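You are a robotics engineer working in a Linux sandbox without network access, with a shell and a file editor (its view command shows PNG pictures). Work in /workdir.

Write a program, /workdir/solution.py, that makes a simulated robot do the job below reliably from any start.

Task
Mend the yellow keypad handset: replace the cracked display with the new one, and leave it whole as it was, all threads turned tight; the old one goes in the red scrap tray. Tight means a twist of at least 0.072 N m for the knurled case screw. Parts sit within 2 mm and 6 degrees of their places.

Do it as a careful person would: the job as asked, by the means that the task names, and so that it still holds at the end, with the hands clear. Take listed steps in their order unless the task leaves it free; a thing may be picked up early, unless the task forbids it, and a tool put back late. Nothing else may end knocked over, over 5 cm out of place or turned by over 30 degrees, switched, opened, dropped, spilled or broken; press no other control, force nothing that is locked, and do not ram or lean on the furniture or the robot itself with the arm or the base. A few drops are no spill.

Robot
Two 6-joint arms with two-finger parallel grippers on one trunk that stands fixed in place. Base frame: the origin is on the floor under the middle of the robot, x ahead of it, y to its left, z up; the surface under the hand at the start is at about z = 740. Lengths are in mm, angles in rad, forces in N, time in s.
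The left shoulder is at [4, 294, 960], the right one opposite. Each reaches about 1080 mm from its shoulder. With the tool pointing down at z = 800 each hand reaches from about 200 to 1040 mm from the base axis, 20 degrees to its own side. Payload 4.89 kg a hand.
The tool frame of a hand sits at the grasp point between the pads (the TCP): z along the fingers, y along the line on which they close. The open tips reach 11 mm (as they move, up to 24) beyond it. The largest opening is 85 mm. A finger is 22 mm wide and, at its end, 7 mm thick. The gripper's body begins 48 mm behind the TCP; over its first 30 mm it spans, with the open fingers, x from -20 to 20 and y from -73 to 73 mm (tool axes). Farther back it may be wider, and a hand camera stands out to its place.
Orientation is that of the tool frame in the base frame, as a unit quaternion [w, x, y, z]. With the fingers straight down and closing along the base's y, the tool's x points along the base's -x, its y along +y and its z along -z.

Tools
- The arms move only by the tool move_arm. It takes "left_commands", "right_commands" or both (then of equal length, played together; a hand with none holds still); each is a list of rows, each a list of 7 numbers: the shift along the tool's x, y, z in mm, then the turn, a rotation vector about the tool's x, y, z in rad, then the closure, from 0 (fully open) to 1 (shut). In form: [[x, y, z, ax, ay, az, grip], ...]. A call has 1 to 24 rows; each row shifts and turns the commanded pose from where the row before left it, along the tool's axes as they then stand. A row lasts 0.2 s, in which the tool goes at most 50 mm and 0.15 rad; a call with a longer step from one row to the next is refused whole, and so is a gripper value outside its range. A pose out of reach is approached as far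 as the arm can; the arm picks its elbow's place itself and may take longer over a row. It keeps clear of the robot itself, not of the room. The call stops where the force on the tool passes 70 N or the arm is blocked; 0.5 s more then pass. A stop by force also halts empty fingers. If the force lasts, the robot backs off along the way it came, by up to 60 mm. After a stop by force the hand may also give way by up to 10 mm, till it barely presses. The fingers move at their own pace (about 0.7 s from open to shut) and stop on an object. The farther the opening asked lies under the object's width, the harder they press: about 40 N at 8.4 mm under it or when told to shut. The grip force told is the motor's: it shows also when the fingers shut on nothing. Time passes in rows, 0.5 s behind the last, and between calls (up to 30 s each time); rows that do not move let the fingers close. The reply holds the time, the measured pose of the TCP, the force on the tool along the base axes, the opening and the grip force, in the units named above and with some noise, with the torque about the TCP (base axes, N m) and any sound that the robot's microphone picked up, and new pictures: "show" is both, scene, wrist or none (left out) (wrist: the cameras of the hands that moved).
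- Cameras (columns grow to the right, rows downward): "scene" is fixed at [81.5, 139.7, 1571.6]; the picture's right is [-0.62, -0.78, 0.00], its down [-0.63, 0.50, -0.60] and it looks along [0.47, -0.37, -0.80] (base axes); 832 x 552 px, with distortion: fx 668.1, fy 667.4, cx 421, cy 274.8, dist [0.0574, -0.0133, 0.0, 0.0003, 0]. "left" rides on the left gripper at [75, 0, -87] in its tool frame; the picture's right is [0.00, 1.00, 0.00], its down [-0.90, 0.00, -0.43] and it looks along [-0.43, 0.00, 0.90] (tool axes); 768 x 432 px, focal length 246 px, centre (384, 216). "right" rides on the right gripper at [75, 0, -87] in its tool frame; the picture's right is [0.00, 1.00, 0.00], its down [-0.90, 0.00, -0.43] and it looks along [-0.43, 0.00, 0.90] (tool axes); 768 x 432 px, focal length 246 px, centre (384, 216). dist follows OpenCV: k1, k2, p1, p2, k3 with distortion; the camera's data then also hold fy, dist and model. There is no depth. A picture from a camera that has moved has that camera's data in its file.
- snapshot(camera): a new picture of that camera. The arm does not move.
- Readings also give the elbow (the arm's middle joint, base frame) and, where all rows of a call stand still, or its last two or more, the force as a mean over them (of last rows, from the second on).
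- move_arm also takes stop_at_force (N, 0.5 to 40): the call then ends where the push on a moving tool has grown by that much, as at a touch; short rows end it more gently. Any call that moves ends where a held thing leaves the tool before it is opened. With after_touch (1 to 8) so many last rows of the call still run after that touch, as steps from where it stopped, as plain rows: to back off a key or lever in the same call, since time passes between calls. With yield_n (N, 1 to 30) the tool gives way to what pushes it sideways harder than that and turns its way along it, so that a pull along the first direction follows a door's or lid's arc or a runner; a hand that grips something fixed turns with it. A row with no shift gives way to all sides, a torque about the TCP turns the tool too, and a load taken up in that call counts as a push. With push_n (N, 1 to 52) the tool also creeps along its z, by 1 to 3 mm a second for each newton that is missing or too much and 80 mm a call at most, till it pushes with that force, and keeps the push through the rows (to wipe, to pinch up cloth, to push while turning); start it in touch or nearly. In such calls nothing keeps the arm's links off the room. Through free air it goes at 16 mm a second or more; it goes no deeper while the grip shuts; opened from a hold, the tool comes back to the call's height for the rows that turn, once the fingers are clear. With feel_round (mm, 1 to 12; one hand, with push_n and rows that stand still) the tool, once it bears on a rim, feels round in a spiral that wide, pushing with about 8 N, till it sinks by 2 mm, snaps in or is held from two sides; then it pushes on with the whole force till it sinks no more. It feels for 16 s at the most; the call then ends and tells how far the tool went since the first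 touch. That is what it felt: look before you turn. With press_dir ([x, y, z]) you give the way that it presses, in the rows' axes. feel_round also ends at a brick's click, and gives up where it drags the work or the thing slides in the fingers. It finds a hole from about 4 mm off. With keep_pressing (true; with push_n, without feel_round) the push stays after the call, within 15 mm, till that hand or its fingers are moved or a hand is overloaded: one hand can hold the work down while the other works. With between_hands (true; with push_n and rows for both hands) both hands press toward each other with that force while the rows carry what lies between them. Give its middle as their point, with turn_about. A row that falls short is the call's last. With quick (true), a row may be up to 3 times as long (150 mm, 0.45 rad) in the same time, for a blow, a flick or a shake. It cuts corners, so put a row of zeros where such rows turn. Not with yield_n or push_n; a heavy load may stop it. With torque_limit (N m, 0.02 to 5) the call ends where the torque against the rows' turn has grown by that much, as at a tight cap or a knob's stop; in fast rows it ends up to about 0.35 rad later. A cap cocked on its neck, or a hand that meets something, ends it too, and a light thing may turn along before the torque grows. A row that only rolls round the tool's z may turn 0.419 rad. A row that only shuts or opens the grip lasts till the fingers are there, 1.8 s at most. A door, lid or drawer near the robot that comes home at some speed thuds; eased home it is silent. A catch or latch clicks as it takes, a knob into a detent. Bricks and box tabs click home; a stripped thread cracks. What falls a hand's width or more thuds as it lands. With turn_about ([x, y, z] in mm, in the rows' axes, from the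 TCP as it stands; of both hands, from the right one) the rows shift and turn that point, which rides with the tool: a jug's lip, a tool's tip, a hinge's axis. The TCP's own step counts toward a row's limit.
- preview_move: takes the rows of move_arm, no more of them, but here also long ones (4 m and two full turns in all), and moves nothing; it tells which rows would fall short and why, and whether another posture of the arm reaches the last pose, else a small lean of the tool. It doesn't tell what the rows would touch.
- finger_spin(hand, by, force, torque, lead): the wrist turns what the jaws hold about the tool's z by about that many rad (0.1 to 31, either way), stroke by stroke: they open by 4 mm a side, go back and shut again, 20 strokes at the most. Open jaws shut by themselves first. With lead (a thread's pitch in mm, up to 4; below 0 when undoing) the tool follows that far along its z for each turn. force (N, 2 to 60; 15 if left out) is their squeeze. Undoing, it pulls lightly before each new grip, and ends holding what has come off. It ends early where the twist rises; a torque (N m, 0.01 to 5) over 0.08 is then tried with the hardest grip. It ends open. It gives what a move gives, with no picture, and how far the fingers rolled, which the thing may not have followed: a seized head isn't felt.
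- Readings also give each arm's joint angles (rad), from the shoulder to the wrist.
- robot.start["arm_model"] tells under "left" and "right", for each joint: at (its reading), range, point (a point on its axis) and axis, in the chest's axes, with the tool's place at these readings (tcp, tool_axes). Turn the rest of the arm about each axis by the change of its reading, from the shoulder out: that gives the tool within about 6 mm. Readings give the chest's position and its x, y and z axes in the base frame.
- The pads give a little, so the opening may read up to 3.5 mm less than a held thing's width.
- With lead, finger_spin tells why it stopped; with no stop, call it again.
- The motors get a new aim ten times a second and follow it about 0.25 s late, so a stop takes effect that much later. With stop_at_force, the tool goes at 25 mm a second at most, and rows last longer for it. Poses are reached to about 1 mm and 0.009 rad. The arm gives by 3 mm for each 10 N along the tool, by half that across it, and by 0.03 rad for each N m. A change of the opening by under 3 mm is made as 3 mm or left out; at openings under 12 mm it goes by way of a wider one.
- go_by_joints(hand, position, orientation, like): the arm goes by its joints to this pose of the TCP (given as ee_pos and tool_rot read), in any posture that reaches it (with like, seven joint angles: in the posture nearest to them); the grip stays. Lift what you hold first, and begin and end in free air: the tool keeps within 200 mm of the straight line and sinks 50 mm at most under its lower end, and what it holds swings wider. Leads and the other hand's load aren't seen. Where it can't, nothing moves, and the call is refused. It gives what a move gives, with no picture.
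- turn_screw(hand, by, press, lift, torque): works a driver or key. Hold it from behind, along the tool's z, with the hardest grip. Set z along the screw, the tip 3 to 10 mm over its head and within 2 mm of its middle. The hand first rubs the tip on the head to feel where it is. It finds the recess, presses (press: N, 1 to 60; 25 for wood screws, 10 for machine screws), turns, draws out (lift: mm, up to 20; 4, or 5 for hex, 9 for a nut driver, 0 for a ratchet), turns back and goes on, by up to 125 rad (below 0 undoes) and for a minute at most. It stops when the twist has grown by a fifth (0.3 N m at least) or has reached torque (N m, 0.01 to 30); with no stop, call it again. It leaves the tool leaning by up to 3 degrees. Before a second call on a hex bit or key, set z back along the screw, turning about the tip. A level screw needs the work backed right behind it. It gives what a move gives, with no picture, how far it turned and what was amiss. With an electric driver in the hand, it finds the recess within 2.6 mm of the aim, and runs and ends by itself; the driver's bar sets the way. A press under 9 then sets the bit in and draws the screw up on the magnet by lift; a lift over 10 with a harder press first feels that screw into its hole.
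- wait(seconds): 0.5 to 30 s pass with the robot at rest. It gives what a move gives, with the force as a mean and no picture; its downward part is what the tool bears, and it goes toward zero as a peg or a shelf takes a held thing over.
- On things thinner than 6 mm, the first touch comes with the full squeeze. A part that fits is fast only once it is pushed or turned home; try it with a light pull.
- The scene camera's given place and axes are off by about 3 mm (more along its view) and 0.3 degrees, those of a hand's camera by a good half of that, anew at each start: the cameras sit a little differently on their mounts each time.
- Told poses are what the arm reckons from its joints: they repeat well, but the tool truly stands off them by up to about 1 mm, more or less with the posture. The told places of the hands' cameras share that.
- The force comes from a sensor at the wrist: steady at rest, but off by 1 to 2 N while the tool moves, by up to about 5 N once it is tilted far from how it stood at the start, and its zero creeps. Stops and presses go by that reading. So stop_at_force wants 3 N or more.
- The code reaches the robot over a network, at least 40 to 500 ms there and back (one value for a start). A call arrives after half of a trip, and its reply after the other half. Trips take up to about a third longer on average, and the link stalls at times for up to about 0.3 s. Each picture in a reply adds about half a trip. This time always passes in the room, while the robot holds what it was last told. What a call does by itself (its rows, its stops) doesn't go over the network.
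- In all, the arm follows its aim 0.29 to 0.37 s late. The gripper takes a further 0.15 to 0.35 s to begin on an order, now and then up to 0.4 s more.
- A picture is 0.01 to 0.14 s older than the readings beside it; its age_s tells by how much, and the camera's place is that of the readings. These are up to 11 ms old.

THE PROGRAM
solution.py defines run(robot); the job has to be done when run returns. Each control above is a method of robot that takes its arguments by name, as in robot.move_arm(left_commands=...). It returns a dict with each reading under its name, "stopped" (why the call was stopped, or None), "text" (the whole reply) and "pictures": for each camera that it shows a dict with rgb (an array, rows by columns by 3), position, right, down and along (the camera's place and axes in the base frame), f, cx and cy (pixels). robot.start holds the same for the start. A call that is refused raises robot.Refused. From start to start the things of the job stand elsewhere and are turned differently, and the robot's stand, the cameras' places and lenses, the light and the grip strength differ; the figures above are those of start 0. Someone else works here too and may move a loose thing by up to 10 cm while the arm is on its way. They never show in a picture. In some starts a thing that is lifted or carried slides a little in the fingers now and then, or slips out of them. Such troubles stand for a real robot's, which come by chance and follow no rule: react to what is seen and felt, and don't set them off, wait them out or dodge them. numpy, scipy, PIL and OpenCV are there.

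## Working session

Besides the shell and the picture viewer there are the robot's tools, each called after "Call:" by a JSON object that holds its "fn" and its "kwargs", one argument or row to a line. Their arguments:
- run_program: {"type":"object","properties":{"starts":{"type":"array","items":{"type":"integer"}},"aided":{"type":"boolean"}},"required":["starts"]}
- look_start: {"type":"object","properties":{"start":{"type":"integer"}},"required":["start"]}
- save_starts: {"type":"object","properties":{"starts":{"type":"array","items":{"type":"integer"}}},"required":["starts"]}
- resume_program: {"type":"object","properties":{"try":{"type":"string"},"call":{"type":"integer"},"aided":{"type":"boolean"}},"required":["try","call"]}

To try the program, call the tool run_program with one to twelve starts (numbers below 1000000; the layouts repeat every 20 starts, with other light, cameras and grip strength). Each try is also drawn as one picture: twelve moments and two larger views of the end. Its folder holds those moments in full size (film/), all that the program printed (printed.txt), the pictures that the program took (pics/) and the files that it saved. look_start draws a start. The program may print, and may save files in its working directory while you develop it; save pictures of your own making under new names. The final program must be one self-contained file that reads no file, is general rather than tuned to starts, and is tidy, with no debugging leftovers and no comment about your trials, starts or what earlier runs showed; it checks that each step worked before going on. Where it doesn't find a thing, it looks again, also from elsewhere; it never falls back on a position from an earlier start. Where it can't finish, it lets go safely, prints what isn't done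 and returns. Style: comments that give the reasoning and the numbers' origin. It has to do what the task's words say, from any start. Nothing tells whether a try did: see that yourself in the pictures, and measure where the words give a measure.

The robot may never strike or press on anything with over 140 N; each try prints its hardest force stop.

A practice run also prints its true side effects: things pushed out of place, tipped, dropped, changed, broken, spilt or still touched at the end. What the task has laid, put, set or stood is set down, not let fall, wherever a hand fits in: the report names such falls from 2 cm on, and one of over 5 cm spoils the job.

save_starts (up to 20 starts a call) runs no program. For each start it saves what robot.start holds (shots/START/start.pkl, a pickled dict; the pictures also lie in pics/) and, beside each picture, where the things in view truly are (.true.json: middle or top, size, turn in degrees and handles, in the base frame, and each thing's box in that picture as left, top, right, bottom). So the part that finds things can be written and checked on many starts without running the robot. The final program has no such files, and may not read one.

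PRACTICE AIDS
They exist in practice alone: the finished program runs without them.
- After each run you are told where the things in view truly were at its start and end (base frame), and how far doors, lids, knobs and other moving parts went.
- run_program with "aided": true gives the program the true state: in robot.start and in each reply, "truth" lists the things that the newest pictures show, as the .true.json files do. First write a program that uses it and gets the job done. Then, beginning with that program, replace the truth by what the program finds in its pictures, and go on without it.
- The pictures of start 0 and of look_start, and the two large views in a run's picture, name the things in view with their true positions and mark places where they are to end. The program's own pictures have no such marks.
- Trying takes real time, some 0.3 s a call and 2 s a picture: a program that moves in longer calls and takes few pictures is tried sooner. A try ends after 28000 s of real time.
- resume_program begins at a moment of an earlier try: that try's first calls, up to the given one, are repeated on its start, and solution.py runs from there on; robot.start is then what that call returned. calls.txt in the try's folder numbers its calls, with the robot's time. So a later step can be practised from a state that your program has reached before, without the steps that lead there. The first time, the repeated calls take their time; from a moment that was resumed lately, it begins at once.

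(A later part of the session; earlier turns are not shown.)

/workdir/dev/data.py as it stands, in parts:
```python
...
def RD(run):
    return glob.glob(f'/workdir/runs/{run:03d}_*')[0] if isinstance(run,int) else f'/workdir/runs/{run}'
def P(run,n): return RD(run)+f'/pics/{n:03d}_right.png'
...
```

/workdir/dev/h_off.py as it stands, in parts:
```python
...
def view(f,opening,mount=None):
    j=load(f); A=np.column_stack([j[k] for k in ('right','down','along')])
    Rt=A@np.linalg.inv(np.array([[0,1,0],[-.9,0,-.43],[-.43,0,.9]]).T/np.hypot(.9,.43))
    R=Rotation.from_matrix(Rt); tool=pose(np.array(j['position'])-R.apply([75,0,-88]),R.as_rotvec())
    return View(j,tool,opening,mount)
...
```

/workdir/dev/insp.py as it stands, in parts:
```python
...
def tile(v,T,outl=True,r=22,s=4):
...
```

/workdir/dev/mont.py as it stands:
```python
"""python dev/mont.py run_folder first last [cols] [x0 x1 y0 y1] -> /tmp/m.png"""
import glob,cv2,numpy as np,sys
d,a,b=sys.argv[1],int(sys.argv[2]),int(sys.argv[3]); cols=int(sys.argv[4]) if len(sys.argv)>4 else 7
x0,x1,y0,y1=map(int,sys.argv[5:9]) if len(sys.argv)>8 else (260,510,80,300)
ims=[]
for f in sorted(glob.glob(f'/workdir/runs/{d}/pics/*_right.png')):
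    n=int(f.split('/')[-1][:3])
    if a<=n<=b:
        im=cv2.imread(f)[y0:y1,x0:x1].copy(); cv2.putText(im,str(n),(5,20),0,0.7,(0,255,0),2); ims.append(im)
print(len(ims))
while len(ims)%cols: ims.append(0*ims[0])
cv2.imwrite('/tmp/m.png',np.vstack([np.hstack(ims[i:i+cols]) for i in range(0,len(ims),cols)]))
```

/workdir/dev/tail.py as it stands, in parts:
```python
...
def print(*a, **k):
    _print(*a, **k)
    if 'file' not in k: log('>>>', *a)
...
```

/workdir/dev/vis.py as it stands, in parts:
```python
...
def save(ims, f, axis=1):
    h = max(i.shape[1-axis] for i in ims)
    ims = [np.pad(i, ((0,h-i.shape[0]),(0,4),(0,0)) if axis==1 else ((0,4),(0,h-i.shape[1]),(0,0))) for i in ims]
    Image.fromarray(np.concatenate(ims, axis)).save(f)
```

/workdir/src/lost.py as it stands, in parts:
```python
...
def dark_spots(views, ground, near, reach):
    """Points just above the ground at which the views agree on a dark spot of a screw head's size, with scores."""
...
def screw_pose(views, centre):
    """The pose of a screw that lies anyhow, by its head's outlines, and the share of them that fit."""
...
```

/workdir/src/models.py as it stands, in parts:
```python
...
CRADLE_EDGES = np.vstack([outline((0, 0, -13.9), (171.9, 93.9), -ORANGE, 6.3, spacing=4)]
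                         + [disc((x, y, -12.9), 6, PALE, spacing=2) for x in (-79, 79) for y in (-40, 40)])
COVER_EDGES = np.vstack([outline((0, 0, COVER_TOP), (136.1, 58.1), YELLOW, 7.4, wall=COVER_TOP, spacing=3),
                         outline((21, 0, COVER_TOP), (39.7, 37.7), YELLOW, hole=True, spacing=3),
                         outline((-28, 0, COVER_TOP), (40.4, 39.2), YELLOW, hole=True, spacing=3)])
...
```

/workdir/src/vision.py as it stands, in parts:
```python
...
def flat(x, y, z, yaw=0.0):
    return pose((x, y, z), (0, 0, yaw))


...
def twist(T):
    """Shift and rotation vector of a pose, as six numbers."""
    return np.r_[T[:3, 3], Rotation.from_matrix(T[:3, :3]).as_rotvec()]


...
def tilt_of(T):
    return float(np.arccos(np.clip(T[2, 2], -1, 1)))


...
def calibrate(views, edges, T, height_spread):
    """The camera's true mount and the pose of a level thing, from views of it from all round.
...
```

View /tmp/m.png

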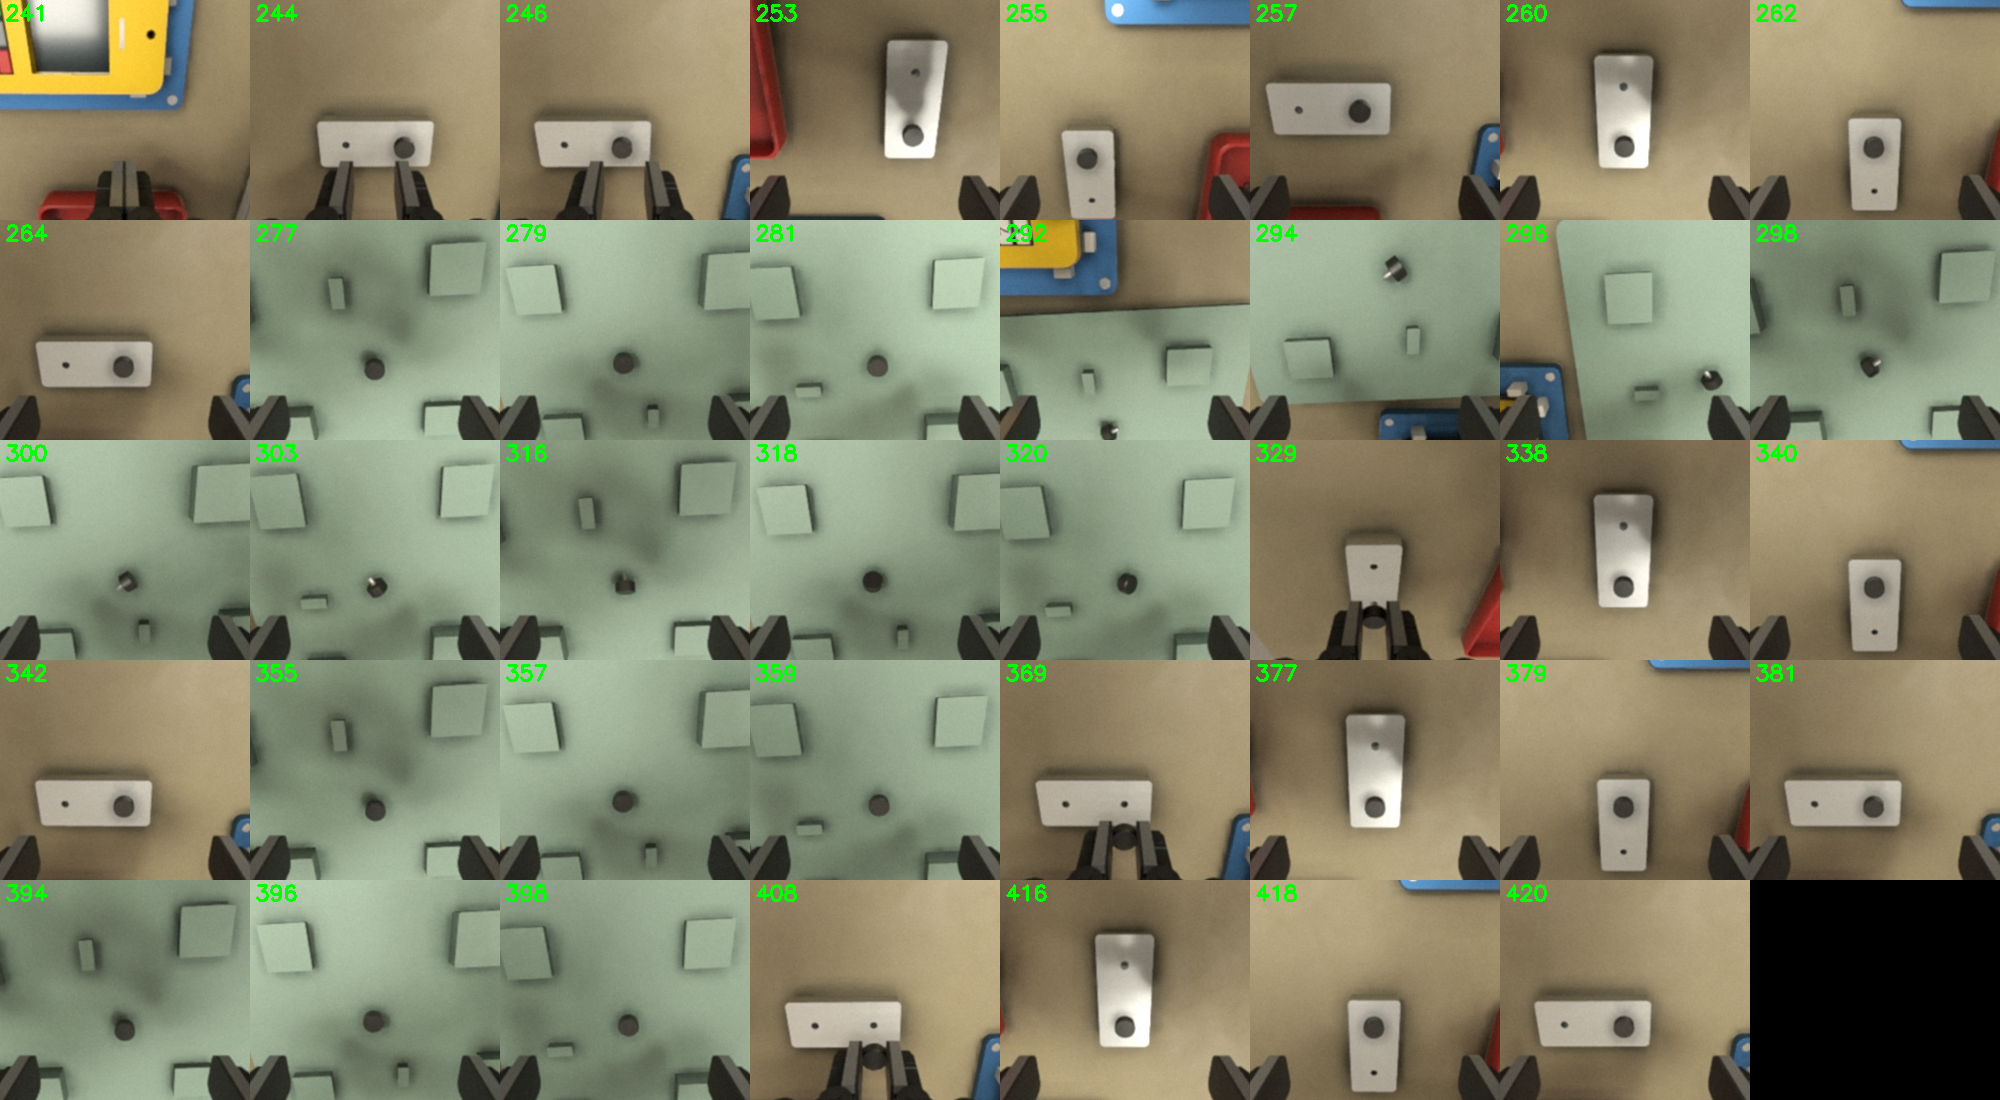

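```bash
cd /workdir && cat src/lost.py && ls dev | tr '\n' ' ' && grep -n "class View" -A32 src/vision.py && grep -n "SCREW\|HEAD" src/models.py
```

```text
from vision import *
from models import *

# --------------------------------------------------------------------------- parts that have fallen

WAYS = np.array([(np.cos(t), np.sin(t)) for t in np.linspace(0, 2 * np.pi, 48, endpoint=False)])


def best_of(results):
    return max(results, key=lambda result: result[1])


def plate_pose(views, edges, near, reach):
    """The pose of a flat part that has fallen, and the share of its edges that fit."""
    return best_of(fit(views, edges, T, LEANING, (7, 4, 2.5, 1.5, 1.5))
                   for view in views for T in view.find_leaning(edges, near, reach))


def dark_spots(views, ground, near, reach):
    """Points just above the ground at which the views agree on a dark spot of a screw head's size, with scores."""
    axis = np.arange(-reach, reach, 1.0)
    grid = np.stack(np.broadcast_arrays(near[0, 3] + axis[:, None], near[1, 3] + axis, 0), -1)
    floor, spots = ground(grid), []
    # The head's middle lies 3.5 to 9.5 mm above what bears it.
    for z in np.arange(floor.min() + 4, floor.max() + 10, 4):
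        slope = 0
        for view in views:
            pixels = view.project(grid + (0, 0, z))
            # Opening wipes out the bright shank and the glints.
            light = cv2.morphologyEx(view.sample(view.rgb, pixels).max(2), cv2.MORPH_OPEN, np.ones((5, 5)))
            gx, gy = np.gradient(cv2.GaussianBlur(np.log(light + 0.1), (0, 0), 1.5))
            slope = slope + (gx + 1j * gy) * (view.sample(view.free, pixels) > 0.99) / (np.hypot(gx, gy) + 0.03)
        score = np.mean([(complex(x, -y) * np.roll(slope, (-round(7 * x), -round(7 * y)), (0, 1))).real
                         for x, y in WAYS[::3]], 0) * (np.abs(floor + 6.5 - z) < 5) / len(views)
        peaks = np.argwhere((score == cv2.dilate(score, np.ones((15, 15)))) & (score > 0.3))
        spots += [(grid[i, j] + (0, 0, z), score[i, j]) for i, j in peaks]
    return sorted(spots, key=lambda spot: -spot[1])[:10]


def dark_outline(view, centre):
    """The pixels at which the dark spot round that point ends."""
    size = SCREW_WIDTH / 2 * view.focal[0] / np.linalg.norm(view.camera[:3, 3] - centre)
    rays = view.project(centre) + WAYS[:, None] * np.arange(0.25 * size, 1.6 * size, 0.25)[:, None]
    light = view.sample(view.rgb, rays).max(2)
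    # The first steep rise counts, not a brighter edge beyond it.
    rise = (light[:, 8:] - light[:, :-8]) / (np.maximum.accumulate(light, 1)[:, :-8] + 0.01)
    edge = rays[np.arange(len(WAYS)), rise.argmax(1) + 4]
    return edge[view.sample(view.free, edge[None])[0] > 0.99]


def shank_sign(views, centre, axis):
    """How clearly a thin bright or dark line runs from the head along the axis."""
    ridges = []
    for view in views:
        side = np.cross(axis, view.camera[:3, 3] - centre)
        line = centre + np.outer(SCREW_HEAD / 2 + SCREW_SHANK * np.linspace(0.4, 0.9, 4), axis)
        lines = line + np.outer((-3, 0, 3), side / np.linalg.norm(side))[:, None]
        left, mid, right = view.sample(view.rgb, view.project(lines))
        ridges.append(np.abs(mid - np.clip(mid, np.minimum(left, right), np.maximum(left, right))).mean())
    return np.mean(ridges)


def screw_pose(views, centre):
    """The pose of a screw that lies anyhow, by its head's outlines, and the share of them that fit."""
    rims = np.vstack([np.c_[WAYS * (SCREW_WIDTH / 2 - inward), np.full(len(WAYS), side * (SCREW_HEAD / 2 - down))]
                      for side in (-1, 1) for inward, down in ((SCREW_BEVEL, 0), (0, SCREW_BEVEL))])

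    def refine(tilt, yaw, freedom):
        def posed(c):
            return flat(*(centre + c[:3]), yaw + c[3]) @ pitched(tilt + c[4])

        def misses(c):
            # How far each point lies outside the rims' hull, which is the most in any direction.
            return np.concatenate([np.max(points @ WAYS.T - np.max(view.project(apply(posed(c), rims)) @ WAYS.T, 0), 1)
                                   for view, points in zip(views, outlines)])

        c = np.zeros(5)
        for reach in (4, 2):
            c = robust_solve(misses, c, (3, 3, 3, 0.5, freedom), reach)
        return posed(c), np.sum(np.maximum(1 - np.abs(misses(c)) / 2, 0)) / len(WAYS) / len(views)

    # On level ground a screw rests on its tip or head, on tip and rim, or on its side.
    rests = [(0, 0), *((SCREW_LEAN, yaw) for yaw in range(6)), *((np.pi / 2, yaw) for yaw in range(3))]
    # The outlines are found the better, the nearer the start is to the head's middle.
    for _ in range(2):
        outlines = [dark_outline(view, centre) for view in views]
        T, share = best_of(refine(*rest, 0.001) for rest in rests)
        centre = T[:3, 3]
    # Any other tilt needs something to lean on, so it has to fit clearly better.
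    other, more = best_of(refine(*rest, 0.5) for rest in rests[1:])
    if more > share + 0.04:
        T, share = other, more
    # A shank that points down may be hidden, so that is assumed unless it shows at the other end,
    # where it gives 0.2 or more against the 0.03 of the head's bare face.
    axis = T[:3, 2]
    if shank_sign(views, centre, axis) > shank_sign(views, centre, -axis) + 0.12 * axis[2]:
        T = T @ pitched(np.pi)
    return T @ inv(HEAD_MIDDLE), share


def hand_outline(width):
    """Points on fingers, links and camera while the hand closes on that width, with a margin."""
    fingers = [(x, side * (opening / 2 + dy), dz - finger_reach(opening))
               for opening in (width, width + 11) for side in (-1, 1) for x in (-12, -6, 0, 6, 12)
               for dy, dz in ((0, 0), (8, 0), (0, 12), (8, 12), (0, 26), (8, 26), (4, 42), (26, 42))]
    return np.array(fingers + [(-100, y, 67) for y in (-25, 25)])


def enters_hole(held):
    """Whether a screw that is held so can be stood in a hole: the shank must show 3 mm below the fingers."""
    corners = apply(inv(held), [(x, 0, -finger_reach(SCREW_WIDTH)) for x in (-11, 11)])
    return held[2, 2] > 0.9 and corners[:, 2].min() > 3 - SCREW_SHANK


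def laying_pitch(held):
    """The hand's pitch that sets a screw down as upright as can be, in a pose in which it rests.

    Camera down, the hand can pitch by 0.45 rad before the camera nears the bench; camera up, by 0.87.
    """
    x, y, z = held[:3, 2]
    lean = np.arctan2(x, z)
    rest = 0 if enters_hole(held) else SCREW_LEAN if abs(lean) < 1.75 else np.pi / 2
    return np.clip(np.copysign(rest, lean) - lean, -0.45, 0.87) if abs(y) < 0.5 else 0.0
an_bias.py an_feel.py an_look.py an_many.py around.sh b1.py b2.py b3.py b4.py b5.py base.py bundle.py data.py ds_screw.py e1.py e2.py e3.py e4.py e5.py e6.py e7.py e8.py fallen.py h_fit.py h_off.py h_show.py insp.py mk.py mkdev.py mkfinal.py mkx.py mky.py mkz.py mont.py mount0.npy mount9.npy resc.sh show.sh t1.py t_clip.py t_grips.py t_lean.py t_pose2.py t_screw.py t_shape.py t_shape2.py tail.py vis.py x1.py x_bias.py x_check.py x_drops.py x_inject.py x_lean.py x_prev.py x_reach.py x_rel.py x_rework.py x_shift.py x_tight.py xh.py y_depth.py y_feel.py y_look.py y_many.py y_rel.py y_sym.py 152:class View:
153-    """A picture of the hand camera, with the camera's pose and the part of it that the gripper hides."""
154-
155-    def __init__(self, picture, tool, opening, mount=None):
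156-        # The told places of camera and tool err differently. Things are wanted where the tool finds
157-        # them, so the camera's place is reckoned from the TCP: the mount leads from there to the lens.
158-        axes = np.column_stack([picture[k] for k in ('right', 'down', 'along')])
159-        self.anchor = pose(tool[:3, 3], Rotation.from_matrix(axes).as_rotvec())
160-        self.mount = pose(apply(inv(self.anchor), picture['position'])) if mount is None else mount
161-        self.camera = self.anchor @ self.mount
162-        self.tool = tool
163-        self.focal = np.array([picture['f'], picture.get('fy', picture['f'])])
164-        self.centre = np.array([picture['cx'], picture['cy']]) - 0.5
165-        rgb = picture['rgb'].astype(np.float32)
166-        self.free = self._free_of_gripper(rgb.shape[:2], opening)
167-        # Contrast thresholds are given for a picture whose bright quarter begins at 1.
168-        rgb /= max(np.percentile(rgb[self.free > 0].mean(1), 75), 1.0)
169-        self.rgb = cv2.GaussianBlur(rgb, (0, 0), 0.6)
170-        # The lens blurs light, not pixel values: in those, bright things look bigger than they are.
171-        self.light = cv2.GaussianBlur(rgb ** GAMMA, (0, 0), 0.6)
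172-
173-    def project(self, points, camera=None):
174-        local = apply(inv(self.camera if camera is None else camera), points)
175-        return self.centre + self.focal * local[..., :2] / np.maximum(local[..., 2:], 1.0)
176-
177-    def sample(self, image, pixels):
178-        pixels = pixels.astype(np.float32)
179-        return cv2.remap(image, pixels[..., 0], pixels[..., 1], cv2.INTER_LINEAR, borderValue=0)
180-
181-    def _free_of_gripper(self, shape, opening):
182-        free = np.full(shape, 1, np.uint8)
183-        tip, inner = finger_reach(opening), opening / 2
184-        for side in (-1, 1):
11:SCREW_X = (-61.0, 61.0)
12:SCREW_HEAD = 7.1              # height of the knurled head; a screw's origin lies under it
13:SCREW_SHANK = 6.0
14:SCREW_WIDTH = 13.6
15:SCREW_BEVEL = 0.8
16:SCREW_LEAN = 0.84             # the tilt of a screw that rests on its tip and its head's rim
17:HEAD_MIDDLE = flat(0, 0, SCREW_HEAD / 2)
24:BOSS_EDGES = np.vstack([disc((x, 0, 10), size, colour, hole=hole, spacing=1.2) for x in SCREW_X
38:SCREW_EDGES = disc((0, 0, SCREW_HEAD), 13.5, ANY, wall=SCREW_HEAD, spacing=0.7)
40:HEAD_EDGES = np.vstack([SCREW_EDGES, disc((0, 0, SCREW_HEAD), 13.5, -YELLOW, spacing=0.7)])
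42:FACE_EDGES = disc((0, 0, SCREW_HEAD), 13.5, ANY, spacing=0.7)
52:HANDSET_BOXES = [(0, 0, 0, 136, 58), (0, 0, -13.9, 172, 94), *[(x, 0, 10, 10, 10) for x in SCREW_X],
```

```bash
cd /workdir && cat dev/ds_screw.py | head -60; echo ------; cat dev/data.py | head -50; echo -----; cat dev/t_pose2.py | head -60; cat runs/072_start150/pics/260_right.json
```

```text
"""cache of screw sightings: (tag, views, head centre guess, true centre, true tilt)"""
from insp import *
from fallen import samples, views_of, state_of
from t_screw import mkground
import pickle
def small(v):
    v.light=None; return v
D=[]
for run in [f'054_start{n}' for n in (72,73,74,75)]:
    V=runviews(run)
    for _,ks,T,c,tilt,tw in inspections(run):
        if np.linalg.norm(apply(T,(0,0,.5))-c)>6: continue
        D.append((f'{run}:{ks[0]}',[small(V[k]()) for k in ks],(T@HEAD_MIDDLE)[:3,3],c,tilt))
for pre in ('051','052'):
    for run,n,name,t in samples(pre,'screw'):
        vs=views_of(run,n)[2:]; S=state_of(run); c=np.array(t['centre'],float)
        sp=[p for p,q in dark_spots(vs,mkground(S,None),flat(*(c+(20,-30,0))),130) if np.linalg.norm(p-c)<8]
        if sp: D.append((f'{run}:{n}',[small(v) for v in vs],sp[0],c,t['tilt']))
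for d in D:
    for v in d[1]: v.rgb=v.rgb.astype(np.float16); v.free=v.free.astype(np.uint8)
pickle.dump(D,open('/tmp/screws.pkl','wb')); print(len(D),[d[4] for d in D])
------
import sys, json, glob, re, numpy as np, cv2
from PIL import Image
sys.path.insert(0,'/workdir/src')
from vision import *
MNT=np.eye(4); MNT[:3,:3]=Rotation.from_matrix(np.array([[0,1,0],[-0.903,0,-0.43],[-0.43,0,0.903]]).T).as_matrix(); MNT[:3,3]=[75.3,0,-88.1]
def loadpic(f):
    p=json.load(open(f.replace('.png','.json'))); p['rgb']=np.array(Image.open(f).convert('RGB')); return p
def view(f, w=85, mount=None, tcp=None):
    p=loadpic(f); T=np.eye(4); T[:3,:3]=np.column_stack([p[k] for k in ('right','down','along')]); T[:3,3]=p['position']
    tool=T@inv(MNT)
    if tcp is not None: tool[:3,3]=tcp
    if mount is not None and np.linalg.norm(mount[:3, 3]) < 20:
        mount = pose(Rotation.from_rotvec((-0.3487, -0.3485, 1.5423)).as_matrix().T @ np.array([75, 0, -88.0])) @ mount
    v=View(p, tool, w, mount); v.raw=p['rgb']; return v
def draw(v, items, s=3, reach=1.5, mask=True, pad=25, full=False):
    im=cv2.resize(v.raw,None,fx=s,fy=s,interpolation=cv2.INTER_CUBIC)
    if mask:
        cs,_=cv2.findContours(cv2.resize(v.free.astype(np.uint8),None,fx=s,fy=s,interpolation=0),cv2.RETR_LIST,cv2.CHAIN_APPROX_NONE); cv2.drawContours(im,cs,-1,(255,0,255),1)
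    A=[]
    for e,T in items:
        pts,ac,pl,fo=v.find_edges(e,T,reach)
        if not len(pts): continue
        at=v.project(apply(T,pts)); A.append(at); m=np.sum((at-pl)*ac,1)
        for a,f,mm in zip(at,fo,m):
            cv2.circle(im,tuple(np.round(((a+0.5)*s-0.5)*16).astype(int)),20,(0,255,0) if f and abs(mm)<0.7 else (255,0,0),-1,cv2.LINE_AA,4)
    if A and not full:
        A=np.vstack(A); lo=np.maximum(A.min(0)-pad,0).astype(int)*s; hi=(A.max(0)+pad).astype(int)*s
        im=im[lo[1]:hi[1],lo[0]:hi[0]]
    return im
def ortho(v,T,z,half=(80,40),res=0.125,grid=10):
    u=np.arange(half[0],-half[0]-1e-6,-res); w=np.arange(half[1],-half[1]-1e-6,-res)
    U,V=np.meshgrid(u,w,indexing='ij'); px=v.project(apply(T,np.stack([U,V,np.full_like(U,z)],-1))).astype(np.float32)
    im=cv2.remap(v.raw,px[...,0],px[...,1],cv2.INTER_CUBIC); ov=im.copy()
    for a in np.arange(-(half[0]//grid)*grid,half[0]+1,grid):
        r=int(round((half[0]-a)/res)); cv2.line(ov,(0,r),(im.shape[1],r),(255,0,255),1); cv2.putText(im,str(int(a)),(2,r-2),0,0.4,(0,255,255),1)
    for a in np.arange(-(half[1]//grid)*grid,half[1]+1,grid):
        r=int(round((half[1]-a)/res)); cv2.line(ov,(r,0),(r,im.shape[0]),(255,0,255),1); cv2.putText(im,str(int(a)),(r+2,12),0,0.4,(0,255,255),1)
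    return cv2.addWeighted(im,0.7,ov,0.3,0)
def save(ims,f='/tmp/m.png',cols=None):
    cols=cols or len(ims); rows=[]
    for i in range(0,len(ims),cols):
        r=ims[i:i+cols]; h=max(x.shape[0] for x in r)
        rows.append(np.concatenate([np.pad(x,((0,h-x.shape[0]+4),(0,4),(0,0))) for x in r],1))
    w=max(r.shape[1] for r in rows)
    Image.fromarray(np.concatenate([np.pad(r,((0,0),(0,w-r.shape[1]),(0,0))) for r in rows],0)).save(f)
def RD(run):
    return glob.glob(f'/workdir/runs/{run:03d}_*')[0] if isinstance(run,int) else f'/workdir/runs/{run}'
def P(run,n): return RD(run)+f'/pics/{n:03d}_right.png'
import pickle
def runviews(run):
-----
from insp import *
import pickle,time
D=pickle.load(open('/tmp/screws.pkl','rb'))
ims=[]
for tag,vs,h,c,tilt in sorted(D,key=lambda d:d[4]):
    for v in vs: v.rgb=v.rgb.astype(np.float32); v.free=v.free.astype(np.float32)
    t0=time.time(); T,q=screw_pose(vs,h); e=np.degrees(tilt_of(T))
    g=getattr(screw_pose,'dbg',(0,)*6)
    print('%-18s t%3d -> %3.0f %s q=%.2f d=%s rest %.0f/%.3f free %.0f/%.3f shank %.3f %.3f  %.2fs'%(tag,tilt,e,'!!' if abs(e-tilt)>12 else '  ',q,(apply(T,(0,0,.5))-c).round(1),np.degrees(g[0]),g[1],np.degrees(g[2]),g[3],g[4],g[5],time.time()-t0))
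    if abs(e-tilt)>12 or tilt==180: ims+=[tile(v,T,False) for v in vs]
if ims: save(ims,cols=6)
{"position": [533.1, -464.6, 899.5], "right": [-1.0, 0.0001, -0.0032], "down": [-0.0013, 0.901, 0.4338], "along": [0.0029, 0.4338, -0.901], "f": 245.5, "cx": 384.0, "cy": 216.0, "age_s": 0.018}
```

```bash
cd /workdir && sed -n 50,100p dev/data.py; cat dev/insp.py; ls -la /tmp/screws.pkl
```

```text
def runviews(run):
    d=RD(run)
    pics=sorted(f for f in glob.glob(d+'/pics/*_right.png') if not f.endswith('000_right.png'))
    pics.sort(key=lambda f:int(f.split('/')[-1].split('_')[0]))
    st=sorted(glob.glob(d+'/state_*.pkl'),key=lambda f:int(f.split('_')[-1][:-4]))
    mount=pickle.load(open(st[-1],'rb'))['mount']
    out={}; w=85; tcp=None; L=open(d+'/debug.txt').read().split('\n'); rows=[]
    for i,l in enumerate(L):
        m=re.search(r' w=([\d.]+)',l)
        if m: w=float(m.group(1)); tcp=[float(x) for x in re.search(r'n=\d+ \[(\S+) (\S+) (\S+) ',l).groups()]
        m=re.match(r'#(\d+) PIC (.*)',l)
        if m: rows.append((int(m.group(1)),m.group(2),w,L[i+1] if 'truth' in L[i+1] else '',tcp))
    for (n,who,w,t,tcp),f in zip(rows,pics[len(pics)-len(rows):]):
        out[n]=(lambda f=f,w=w,tcp=tcp: view(f,w,mount,tcp)); out[n].who=who; out[n].truth=t; out[n].file=f
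    return out
from data import *
from models import *
from lost import *
np.set_printoptions(suppress=True,precision=2,linewidth=200)
def inspections(run,key='screw'):
    """(views, estimated pose, truth centre, truth tilt, twin centre)"""
    V=runviews(run); out=[]; last=[]
    for l in open(RD(run)+'/debug.txt'):
        m=re.match(r'#(\d+) PIC',l)
        if m: last.append(int(m.group(1)))
        m=re.match(r'   inspect (.*?) \[(.*?)\] tilt (\S+) (\S+)',l)
        if m and key in m.group(1):
            t=np.array(m.group(2).split(),float); T=pose(t[:3],t[3:]); ks=last[-3:]
            tr=[(np.array(x[:3],float),float(x[4])) for k in ks[::-1] for x in re.findall(r'case screw (\S+),(\S+),(\S+) y(\S+) t(\d+)',V[k].truth)]
            tr.sort(key=lambda x:np.linalg.norm(x[0][:2]-t[:2]))
            tw=[x[0] for x in tr if np.linalg.norm(x[0]-tr[0][0])>10]
            if tr: out.append((run,ks,T,tr[0][0],tr[0][1],tw[0] if tw else None))
    return out
def tile(v,T,outl=True,r=22,s=4):
    c=(T@HEAD_MIDDLE)[:3,3]; u=v.project(c).astype(int)
    im=cv2.resize(np.pad(v.raw,((r,r),(r,r),(0,0)))[u[1]:u[1]+2*r,u[0]:u[0]+2*r],None,fx=s,fy=s,interpolation=cv2.INTER_CUBIC)
    im=(255*(im/255.)**0.7).astype(np.uint8)
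    f=lambda p:tuple(np.round((p-u+r+0.5)*s-0.5).astype(int))
    for z in (0,7.1):
        for p_ in v.project(apply(T,np.c_[WAYS*6.8,np.full(48,z)]))[::2]: cv2.circle(im,f(p_),0,(0,255,0) if z else (0,160,255),-1)
    if outl:
        for p_ in dark_outline(v,c): cv2.circle(im,f(p_),1,(255,0,0),-1)
    cv2.line(im,f(v.project(apply(T,(0,0,0)))),f(v.project(apply(T,(0,0,-6)))),(0,160,255),1)
    return im
if __name__=='__main__':
    ims=[]
    for run in sys.argv[1:]:
        V=runviews(run)
        for _,ks,T,c,tilt,tw in inspections(run):
            if abs(np.degrees(tilt_of(T))-tilt)>15:
                print(run,ks,c,tilt,round(np.degrees(tilt_of(T))))
                ims+=[tile(V[k](),T) for k in ks]
    save(ims,cols=6)ls: cannot access '/tmp/screws.pkl': No such file or directory
```

```bash
cd /workdir/dev && cat > r150.py <<'E'
from insp import *
from things import *
def mount_of(run,H):
    fs=sorted(glob.glob(RD(run)+'/pics/*_right.png'))[2:5]
    vs=[view(f) for f in fs]
    m,T,sh=calibrate(vs,np.vstack([COVER_EDGES,CRADLE_EDGES]),flat(*H,762),0.01)
    return m,T,sh
if __name__=='__main__':
    run='072_start150'
    m,T,sh=mount_of(run,(635,-260)); print(twist(T),sh)
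    ims=[]
    for ks in ((253,255,257),(260,262,264),(338,340,342),(377,379,381),(416,418,420)):
        vs=[view(P(run,k),85,m) for k in ks]
        def ground(p): return np.where((abs(p[...,0]-535)<15)&(abs(p[...,1]+410)<35),752.,740.)
        res=[]
        for c,d in dark_spots(vs,ground,flat(535,-390,740),130):
            T,s=screw_pose(vs,c); res.append((0.76*s+0.38*d,T,s,d))
        res.sort(key=lambda r:-r[0])
        for q,T,s,d in res[:3]: print(ks,'q %.2f'%q,T[:3,3],'tilt %.0f'%np.degrees(tilt_of(T)),'share %.2f dark %.2f'%(s,d))
        ims+=[tile(v,res[0][1],True,r=22,s=6) for v in vs]
    save(ims,cols=6)
E
python r150.py; grep -n "BODY_TOP\|BENCH =" ../src/models.py | head
```

```text
[ 633.8  -259.28  762.     -0.      0.     -0.  ] 0.8846153846153846
(253, 255, 257) q 0.87 [ 533.07 -389.14  751.97] tilt 0 share 0.74 dark 0.83
(253, 255, 257) q 0.85 [ 533.06 -389.15  751.98] tilt 0 share 0.74 dark 0.75
(253, 255, 257) q 0.51 [ 559.64 -313.07  743.89] tilt 53 share 0.46 dark 0.41
(260, 262, 264) q 0.93 [ 535.87 -389.2   753.53] tilt 48 share 0.81 dark 0.83
(260, 262, 264) q 0.91 [ 535.88 -389.15  753.49] tilt 48 share 0.81 dark 0.77
(260, 262, 264) q 0.58 [ 662.62 -423.4   746.17] tilt 48 share 0.51 dark 0.51
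(338, 340, 342) q 0.92 [ 536.47 -388.78  753.45] tilt 48 share 0.79 dark 0.84
(338, 340, 342) q 0.89 [ 533.82 -388.61  752.19] tilt 0 share 0.80 dark 0.76
(338, 340, 342) q 0.56 [ 656.84 -454.65  742.01] tilt 52 share 0.51 dark 0.46
(377, 379, 381) q 0.93 [ 536.61 -388.71  753.4 ] tilt 48 share 0.81 dark 0.84
(377, 379, 381) q 0.90 [ 536.63 -388.63  753.37] tilt 48 share 0.81 dark 0.74
(377, 379, 381) q 0.53 [ 654.76 -424.6   745.95] tilt 43 share 0.46 dark 0.48
(416, 418, 420) q 0.94 [ 536.41 -388.01  753.53] tilt 48 share 0.81 dark 0.84
(416, 418, 420) q 0.91 [ 536.43 -388.11  753.5 ] tilt 48 share 0.81 dark 0.77
(416, 418, 420) q 0.54 [ 659.2  -426.1   747.46] tilt 48 share 0.46 dark 0.51
8:BENCH = 740.0                 # from the robot's description; a touch on the handset refines it
9:BODY_TOP = 22.0               # above the bench
```

View /tmp/m.png

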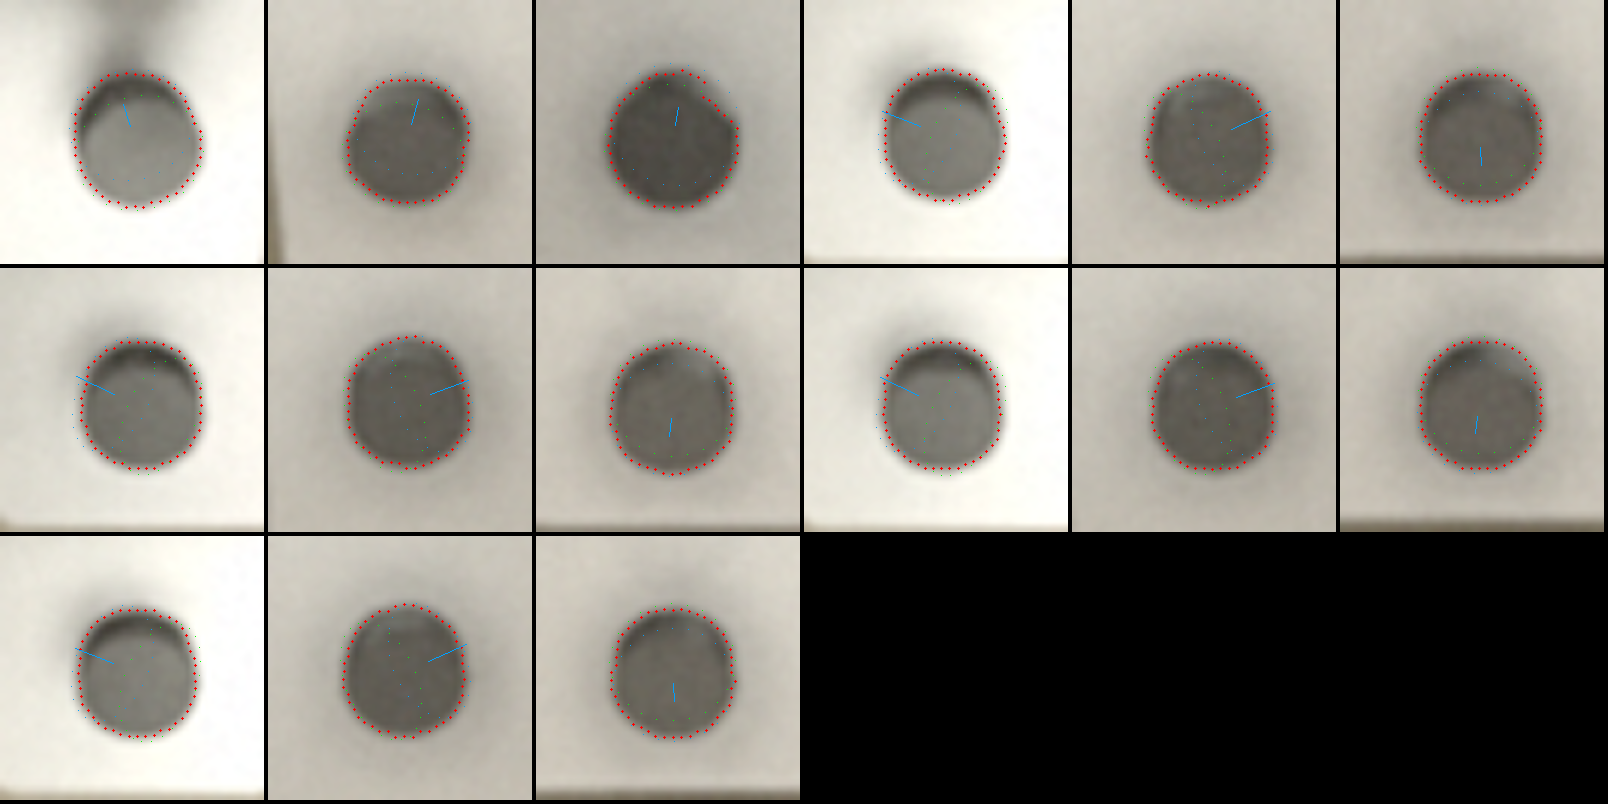

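```bash
cd /workdir/dev && (time python ds_screw.py) 2>&1 | tail -5 | cut -c1-600; grep -n "def robust_solve" -A22 ../src/vision.py
```

```text
KeyError: 265

real	0m0.487s
user	0m0.593s
sys	0m0.081s
312:def robust_solve(misses, start, spread, reach):
313-    """Least squares on misses in pixels, with outliers faded out and each unknown held near zero."""
314-    x, spread = np.array(start, float), np.array(spread, float)
315-    for scale in np.geomspace(max(reach, 0.5), max(reach / 4, 0.4), 4):
316-        now = misses(x)
317-        slope = np.column_stack([(misses(x + 1e-3 * d) - now) / 1e-3 for d in np.diag(spread)])
318-        # Neighbouring samples err alike, so each counts as good to a pixel only.
319-        weight = 1 / (1 + (now / scale) ** 2) ** 2
320-        normal = slope.T @ (weight[:, None] * slope) + np.eye(len(x))
321-        x -= spread * np.linalg.solve(normal, slope.T @ (weight * now) + x / spread)
322-    return x
323-
324-
325-def edge_misses(view, sighting, T, camera=None):
326-    """By how many pixels the samples of a thing at T miss the edges that were found for them."""
327-    points, across, place, found = sighting
328-    return np.sum((view.project(apply(T, points), camera) - place) * across, 1)[found]
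329-
330-
331-def fit(views, edges, T, spread, reaches=(4, 2.5, 1.5, 1.5)):
332-    """Refines a thing's pose by its edges. Spread: how far each of the six numbers may be off.
333-
334-    Returns the pose and the share of the samples in sight that lie on an edge.
```

```bash
cd /workdir && python dev/mont.py 072_start146 195 999 8; ls runs/072_start146/pics | grep png | tail -62 | cut -c1-3 | tr '\n' ' '
```

```text
54
165 171 176 178 184 189 191 194 196 201 207 209 211 217 220 222 225 227 229 232 234 236 238 240 242 245 247 249 262 264 266 279 281 283 294 296 298 301 303 305 318 320 322 334 342 344 346 348 351 356 365 368 370 397 399 401 407 409 414 416 442 445 
```

View /tmp/m.png

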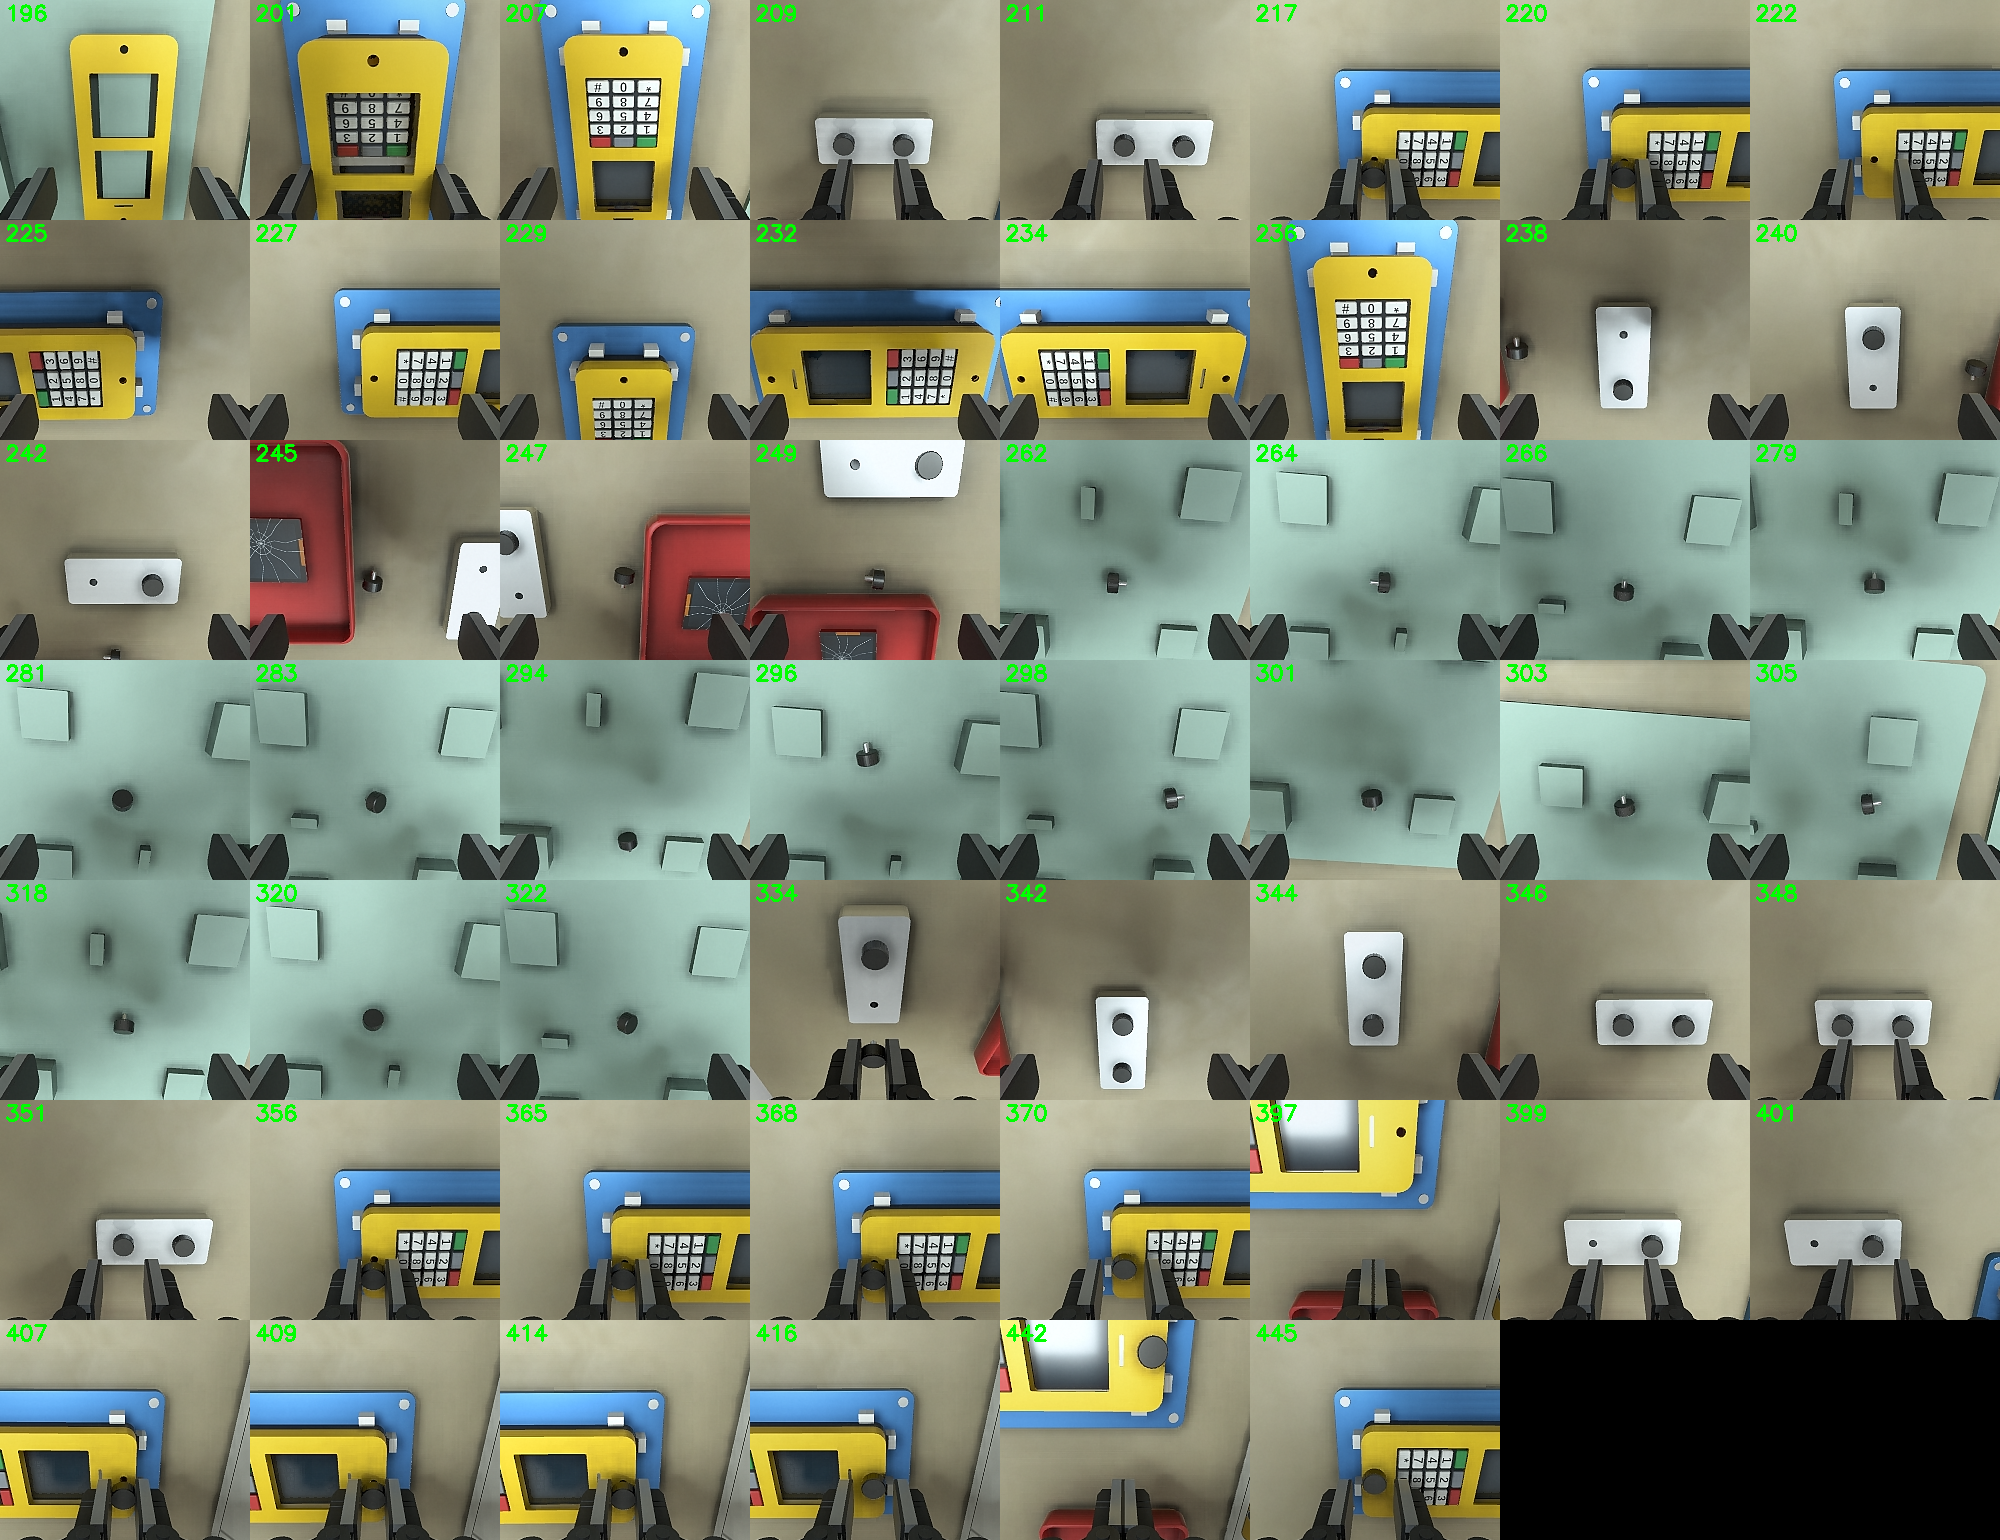

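```bash
cd /workdir/dev && python ds_screw.py 2>&1 | tail -12 | cut -c1-200; cat fallen.py | head -40
```

```text
Traceback (most recent call last):
  File "/workdir/dev/ds_screw.py", line 11, in <module>
    for _,ks,T,c,tilt,tw in inspections(run):
                            ~~~~~~~~~~~^^^^^
  File "/workdir/dev/insp.py", line 14, in inspections
    tr=[(np.array(x[:3],float),float(x[4])) for k in ks[::-1] for x in re.findall(r'case screw (\S+),(\S+),(\S+) y(\S+) t(\d+)',V[k].truth)]
                                                                                                                                ~^^^
KeyError: 265
import sys; sys.path.insert(0,'/workdir/dev')
from data import *
from models import *
np.set_printoptions(suppress=True,precision=2,linewidth=200)
def samples(prefix, key):
    out=[]
    for d in sorted(glob.glob(f'/workdir/runs/{prefix}_*')):
        run=d.split('/')[-1]
        for l in open(d+'/printed.txt'):
            m=re.match(r'FALLEN (.*?) (\d+) (\{.*\}) H',l)
            if m and key in m.group(1):
                t=eval(m.group(3))
                if 'screw' in key and (t['centre'][2]==778 or t['centre'][2]<700): continue
                out.append((run,int(m.group(2)),m.group(1),t))
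    return out
def views_of(run,n):
    V=runviews(run); ks=[k for k in sorted(V) if k>=n][:5]
    return [V[k]() for k in ks]
def state_of(run): return pickle.load(open(RD(run)+'/state_999.pkl','rb'))
if __name__=='__main__':
    ims=[]
    for run,n,name,t in samples('051','screw'):
        print(run,n,name,t['centre'],t['tilt'])
        for v in views_of(run,n):
            u=v.project(np.array(t['centre'])).astype(int); r=28
            im=np.pad(v.raw,((r,r),(r,r),(0,0)))[u[1]:u[1]+2*r,u[0]:u[0]+2*r]
            ims.append(cv2.resize(im,None,fx=3,fy=3,interpolation=cv2.INTER_CUBIC))
    save(ims,cols=10)
```

```bash
cd /workdir && for r in 051 052 054 055 056 057 058 059 060 061; do echo $r $(ls -d runs/${r}_* 2>/dev/null | wc -l) $(ls runs/${r}_*/pics/*right.png 2>/dev/null | wc -l) $(grep -h "inspect.*screw" runs/${r}_*/debug.txt 2>/dev/null | wc -l); done; for d in runs/054_*; do echo $d $(ls $d/pics/*right.png | wc -l) $(grep -c PIC $d/debug.txt); done; df -h /workdir | tail -1
```

```text
051 12 0 0
052 12 0 0
054 4 0 33
055 6 0 35
056 4 0 3
057 12 0 5
058 1 0 0
059 12 0 5
060 12 0 0
061 8 400 0
runs/054_start72 0 105
runs/054_start73 0 129
runs/054_start74 0 84
runs/054_start75 0 42
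/dev/vda        252G  4.2G   78G   6% /ls: cannot access 'runs/054_start72/pics/*right.png': No such file or directory
ls: cannot access 'runs/054_start73/pics/*right.png': No such file or directory
ls: cannot access 'runs/054_start74/pics/*right.png': No such file or directory
ls: cannot access 'runs/054_start75/pics/*right.png': No such file or directory
```

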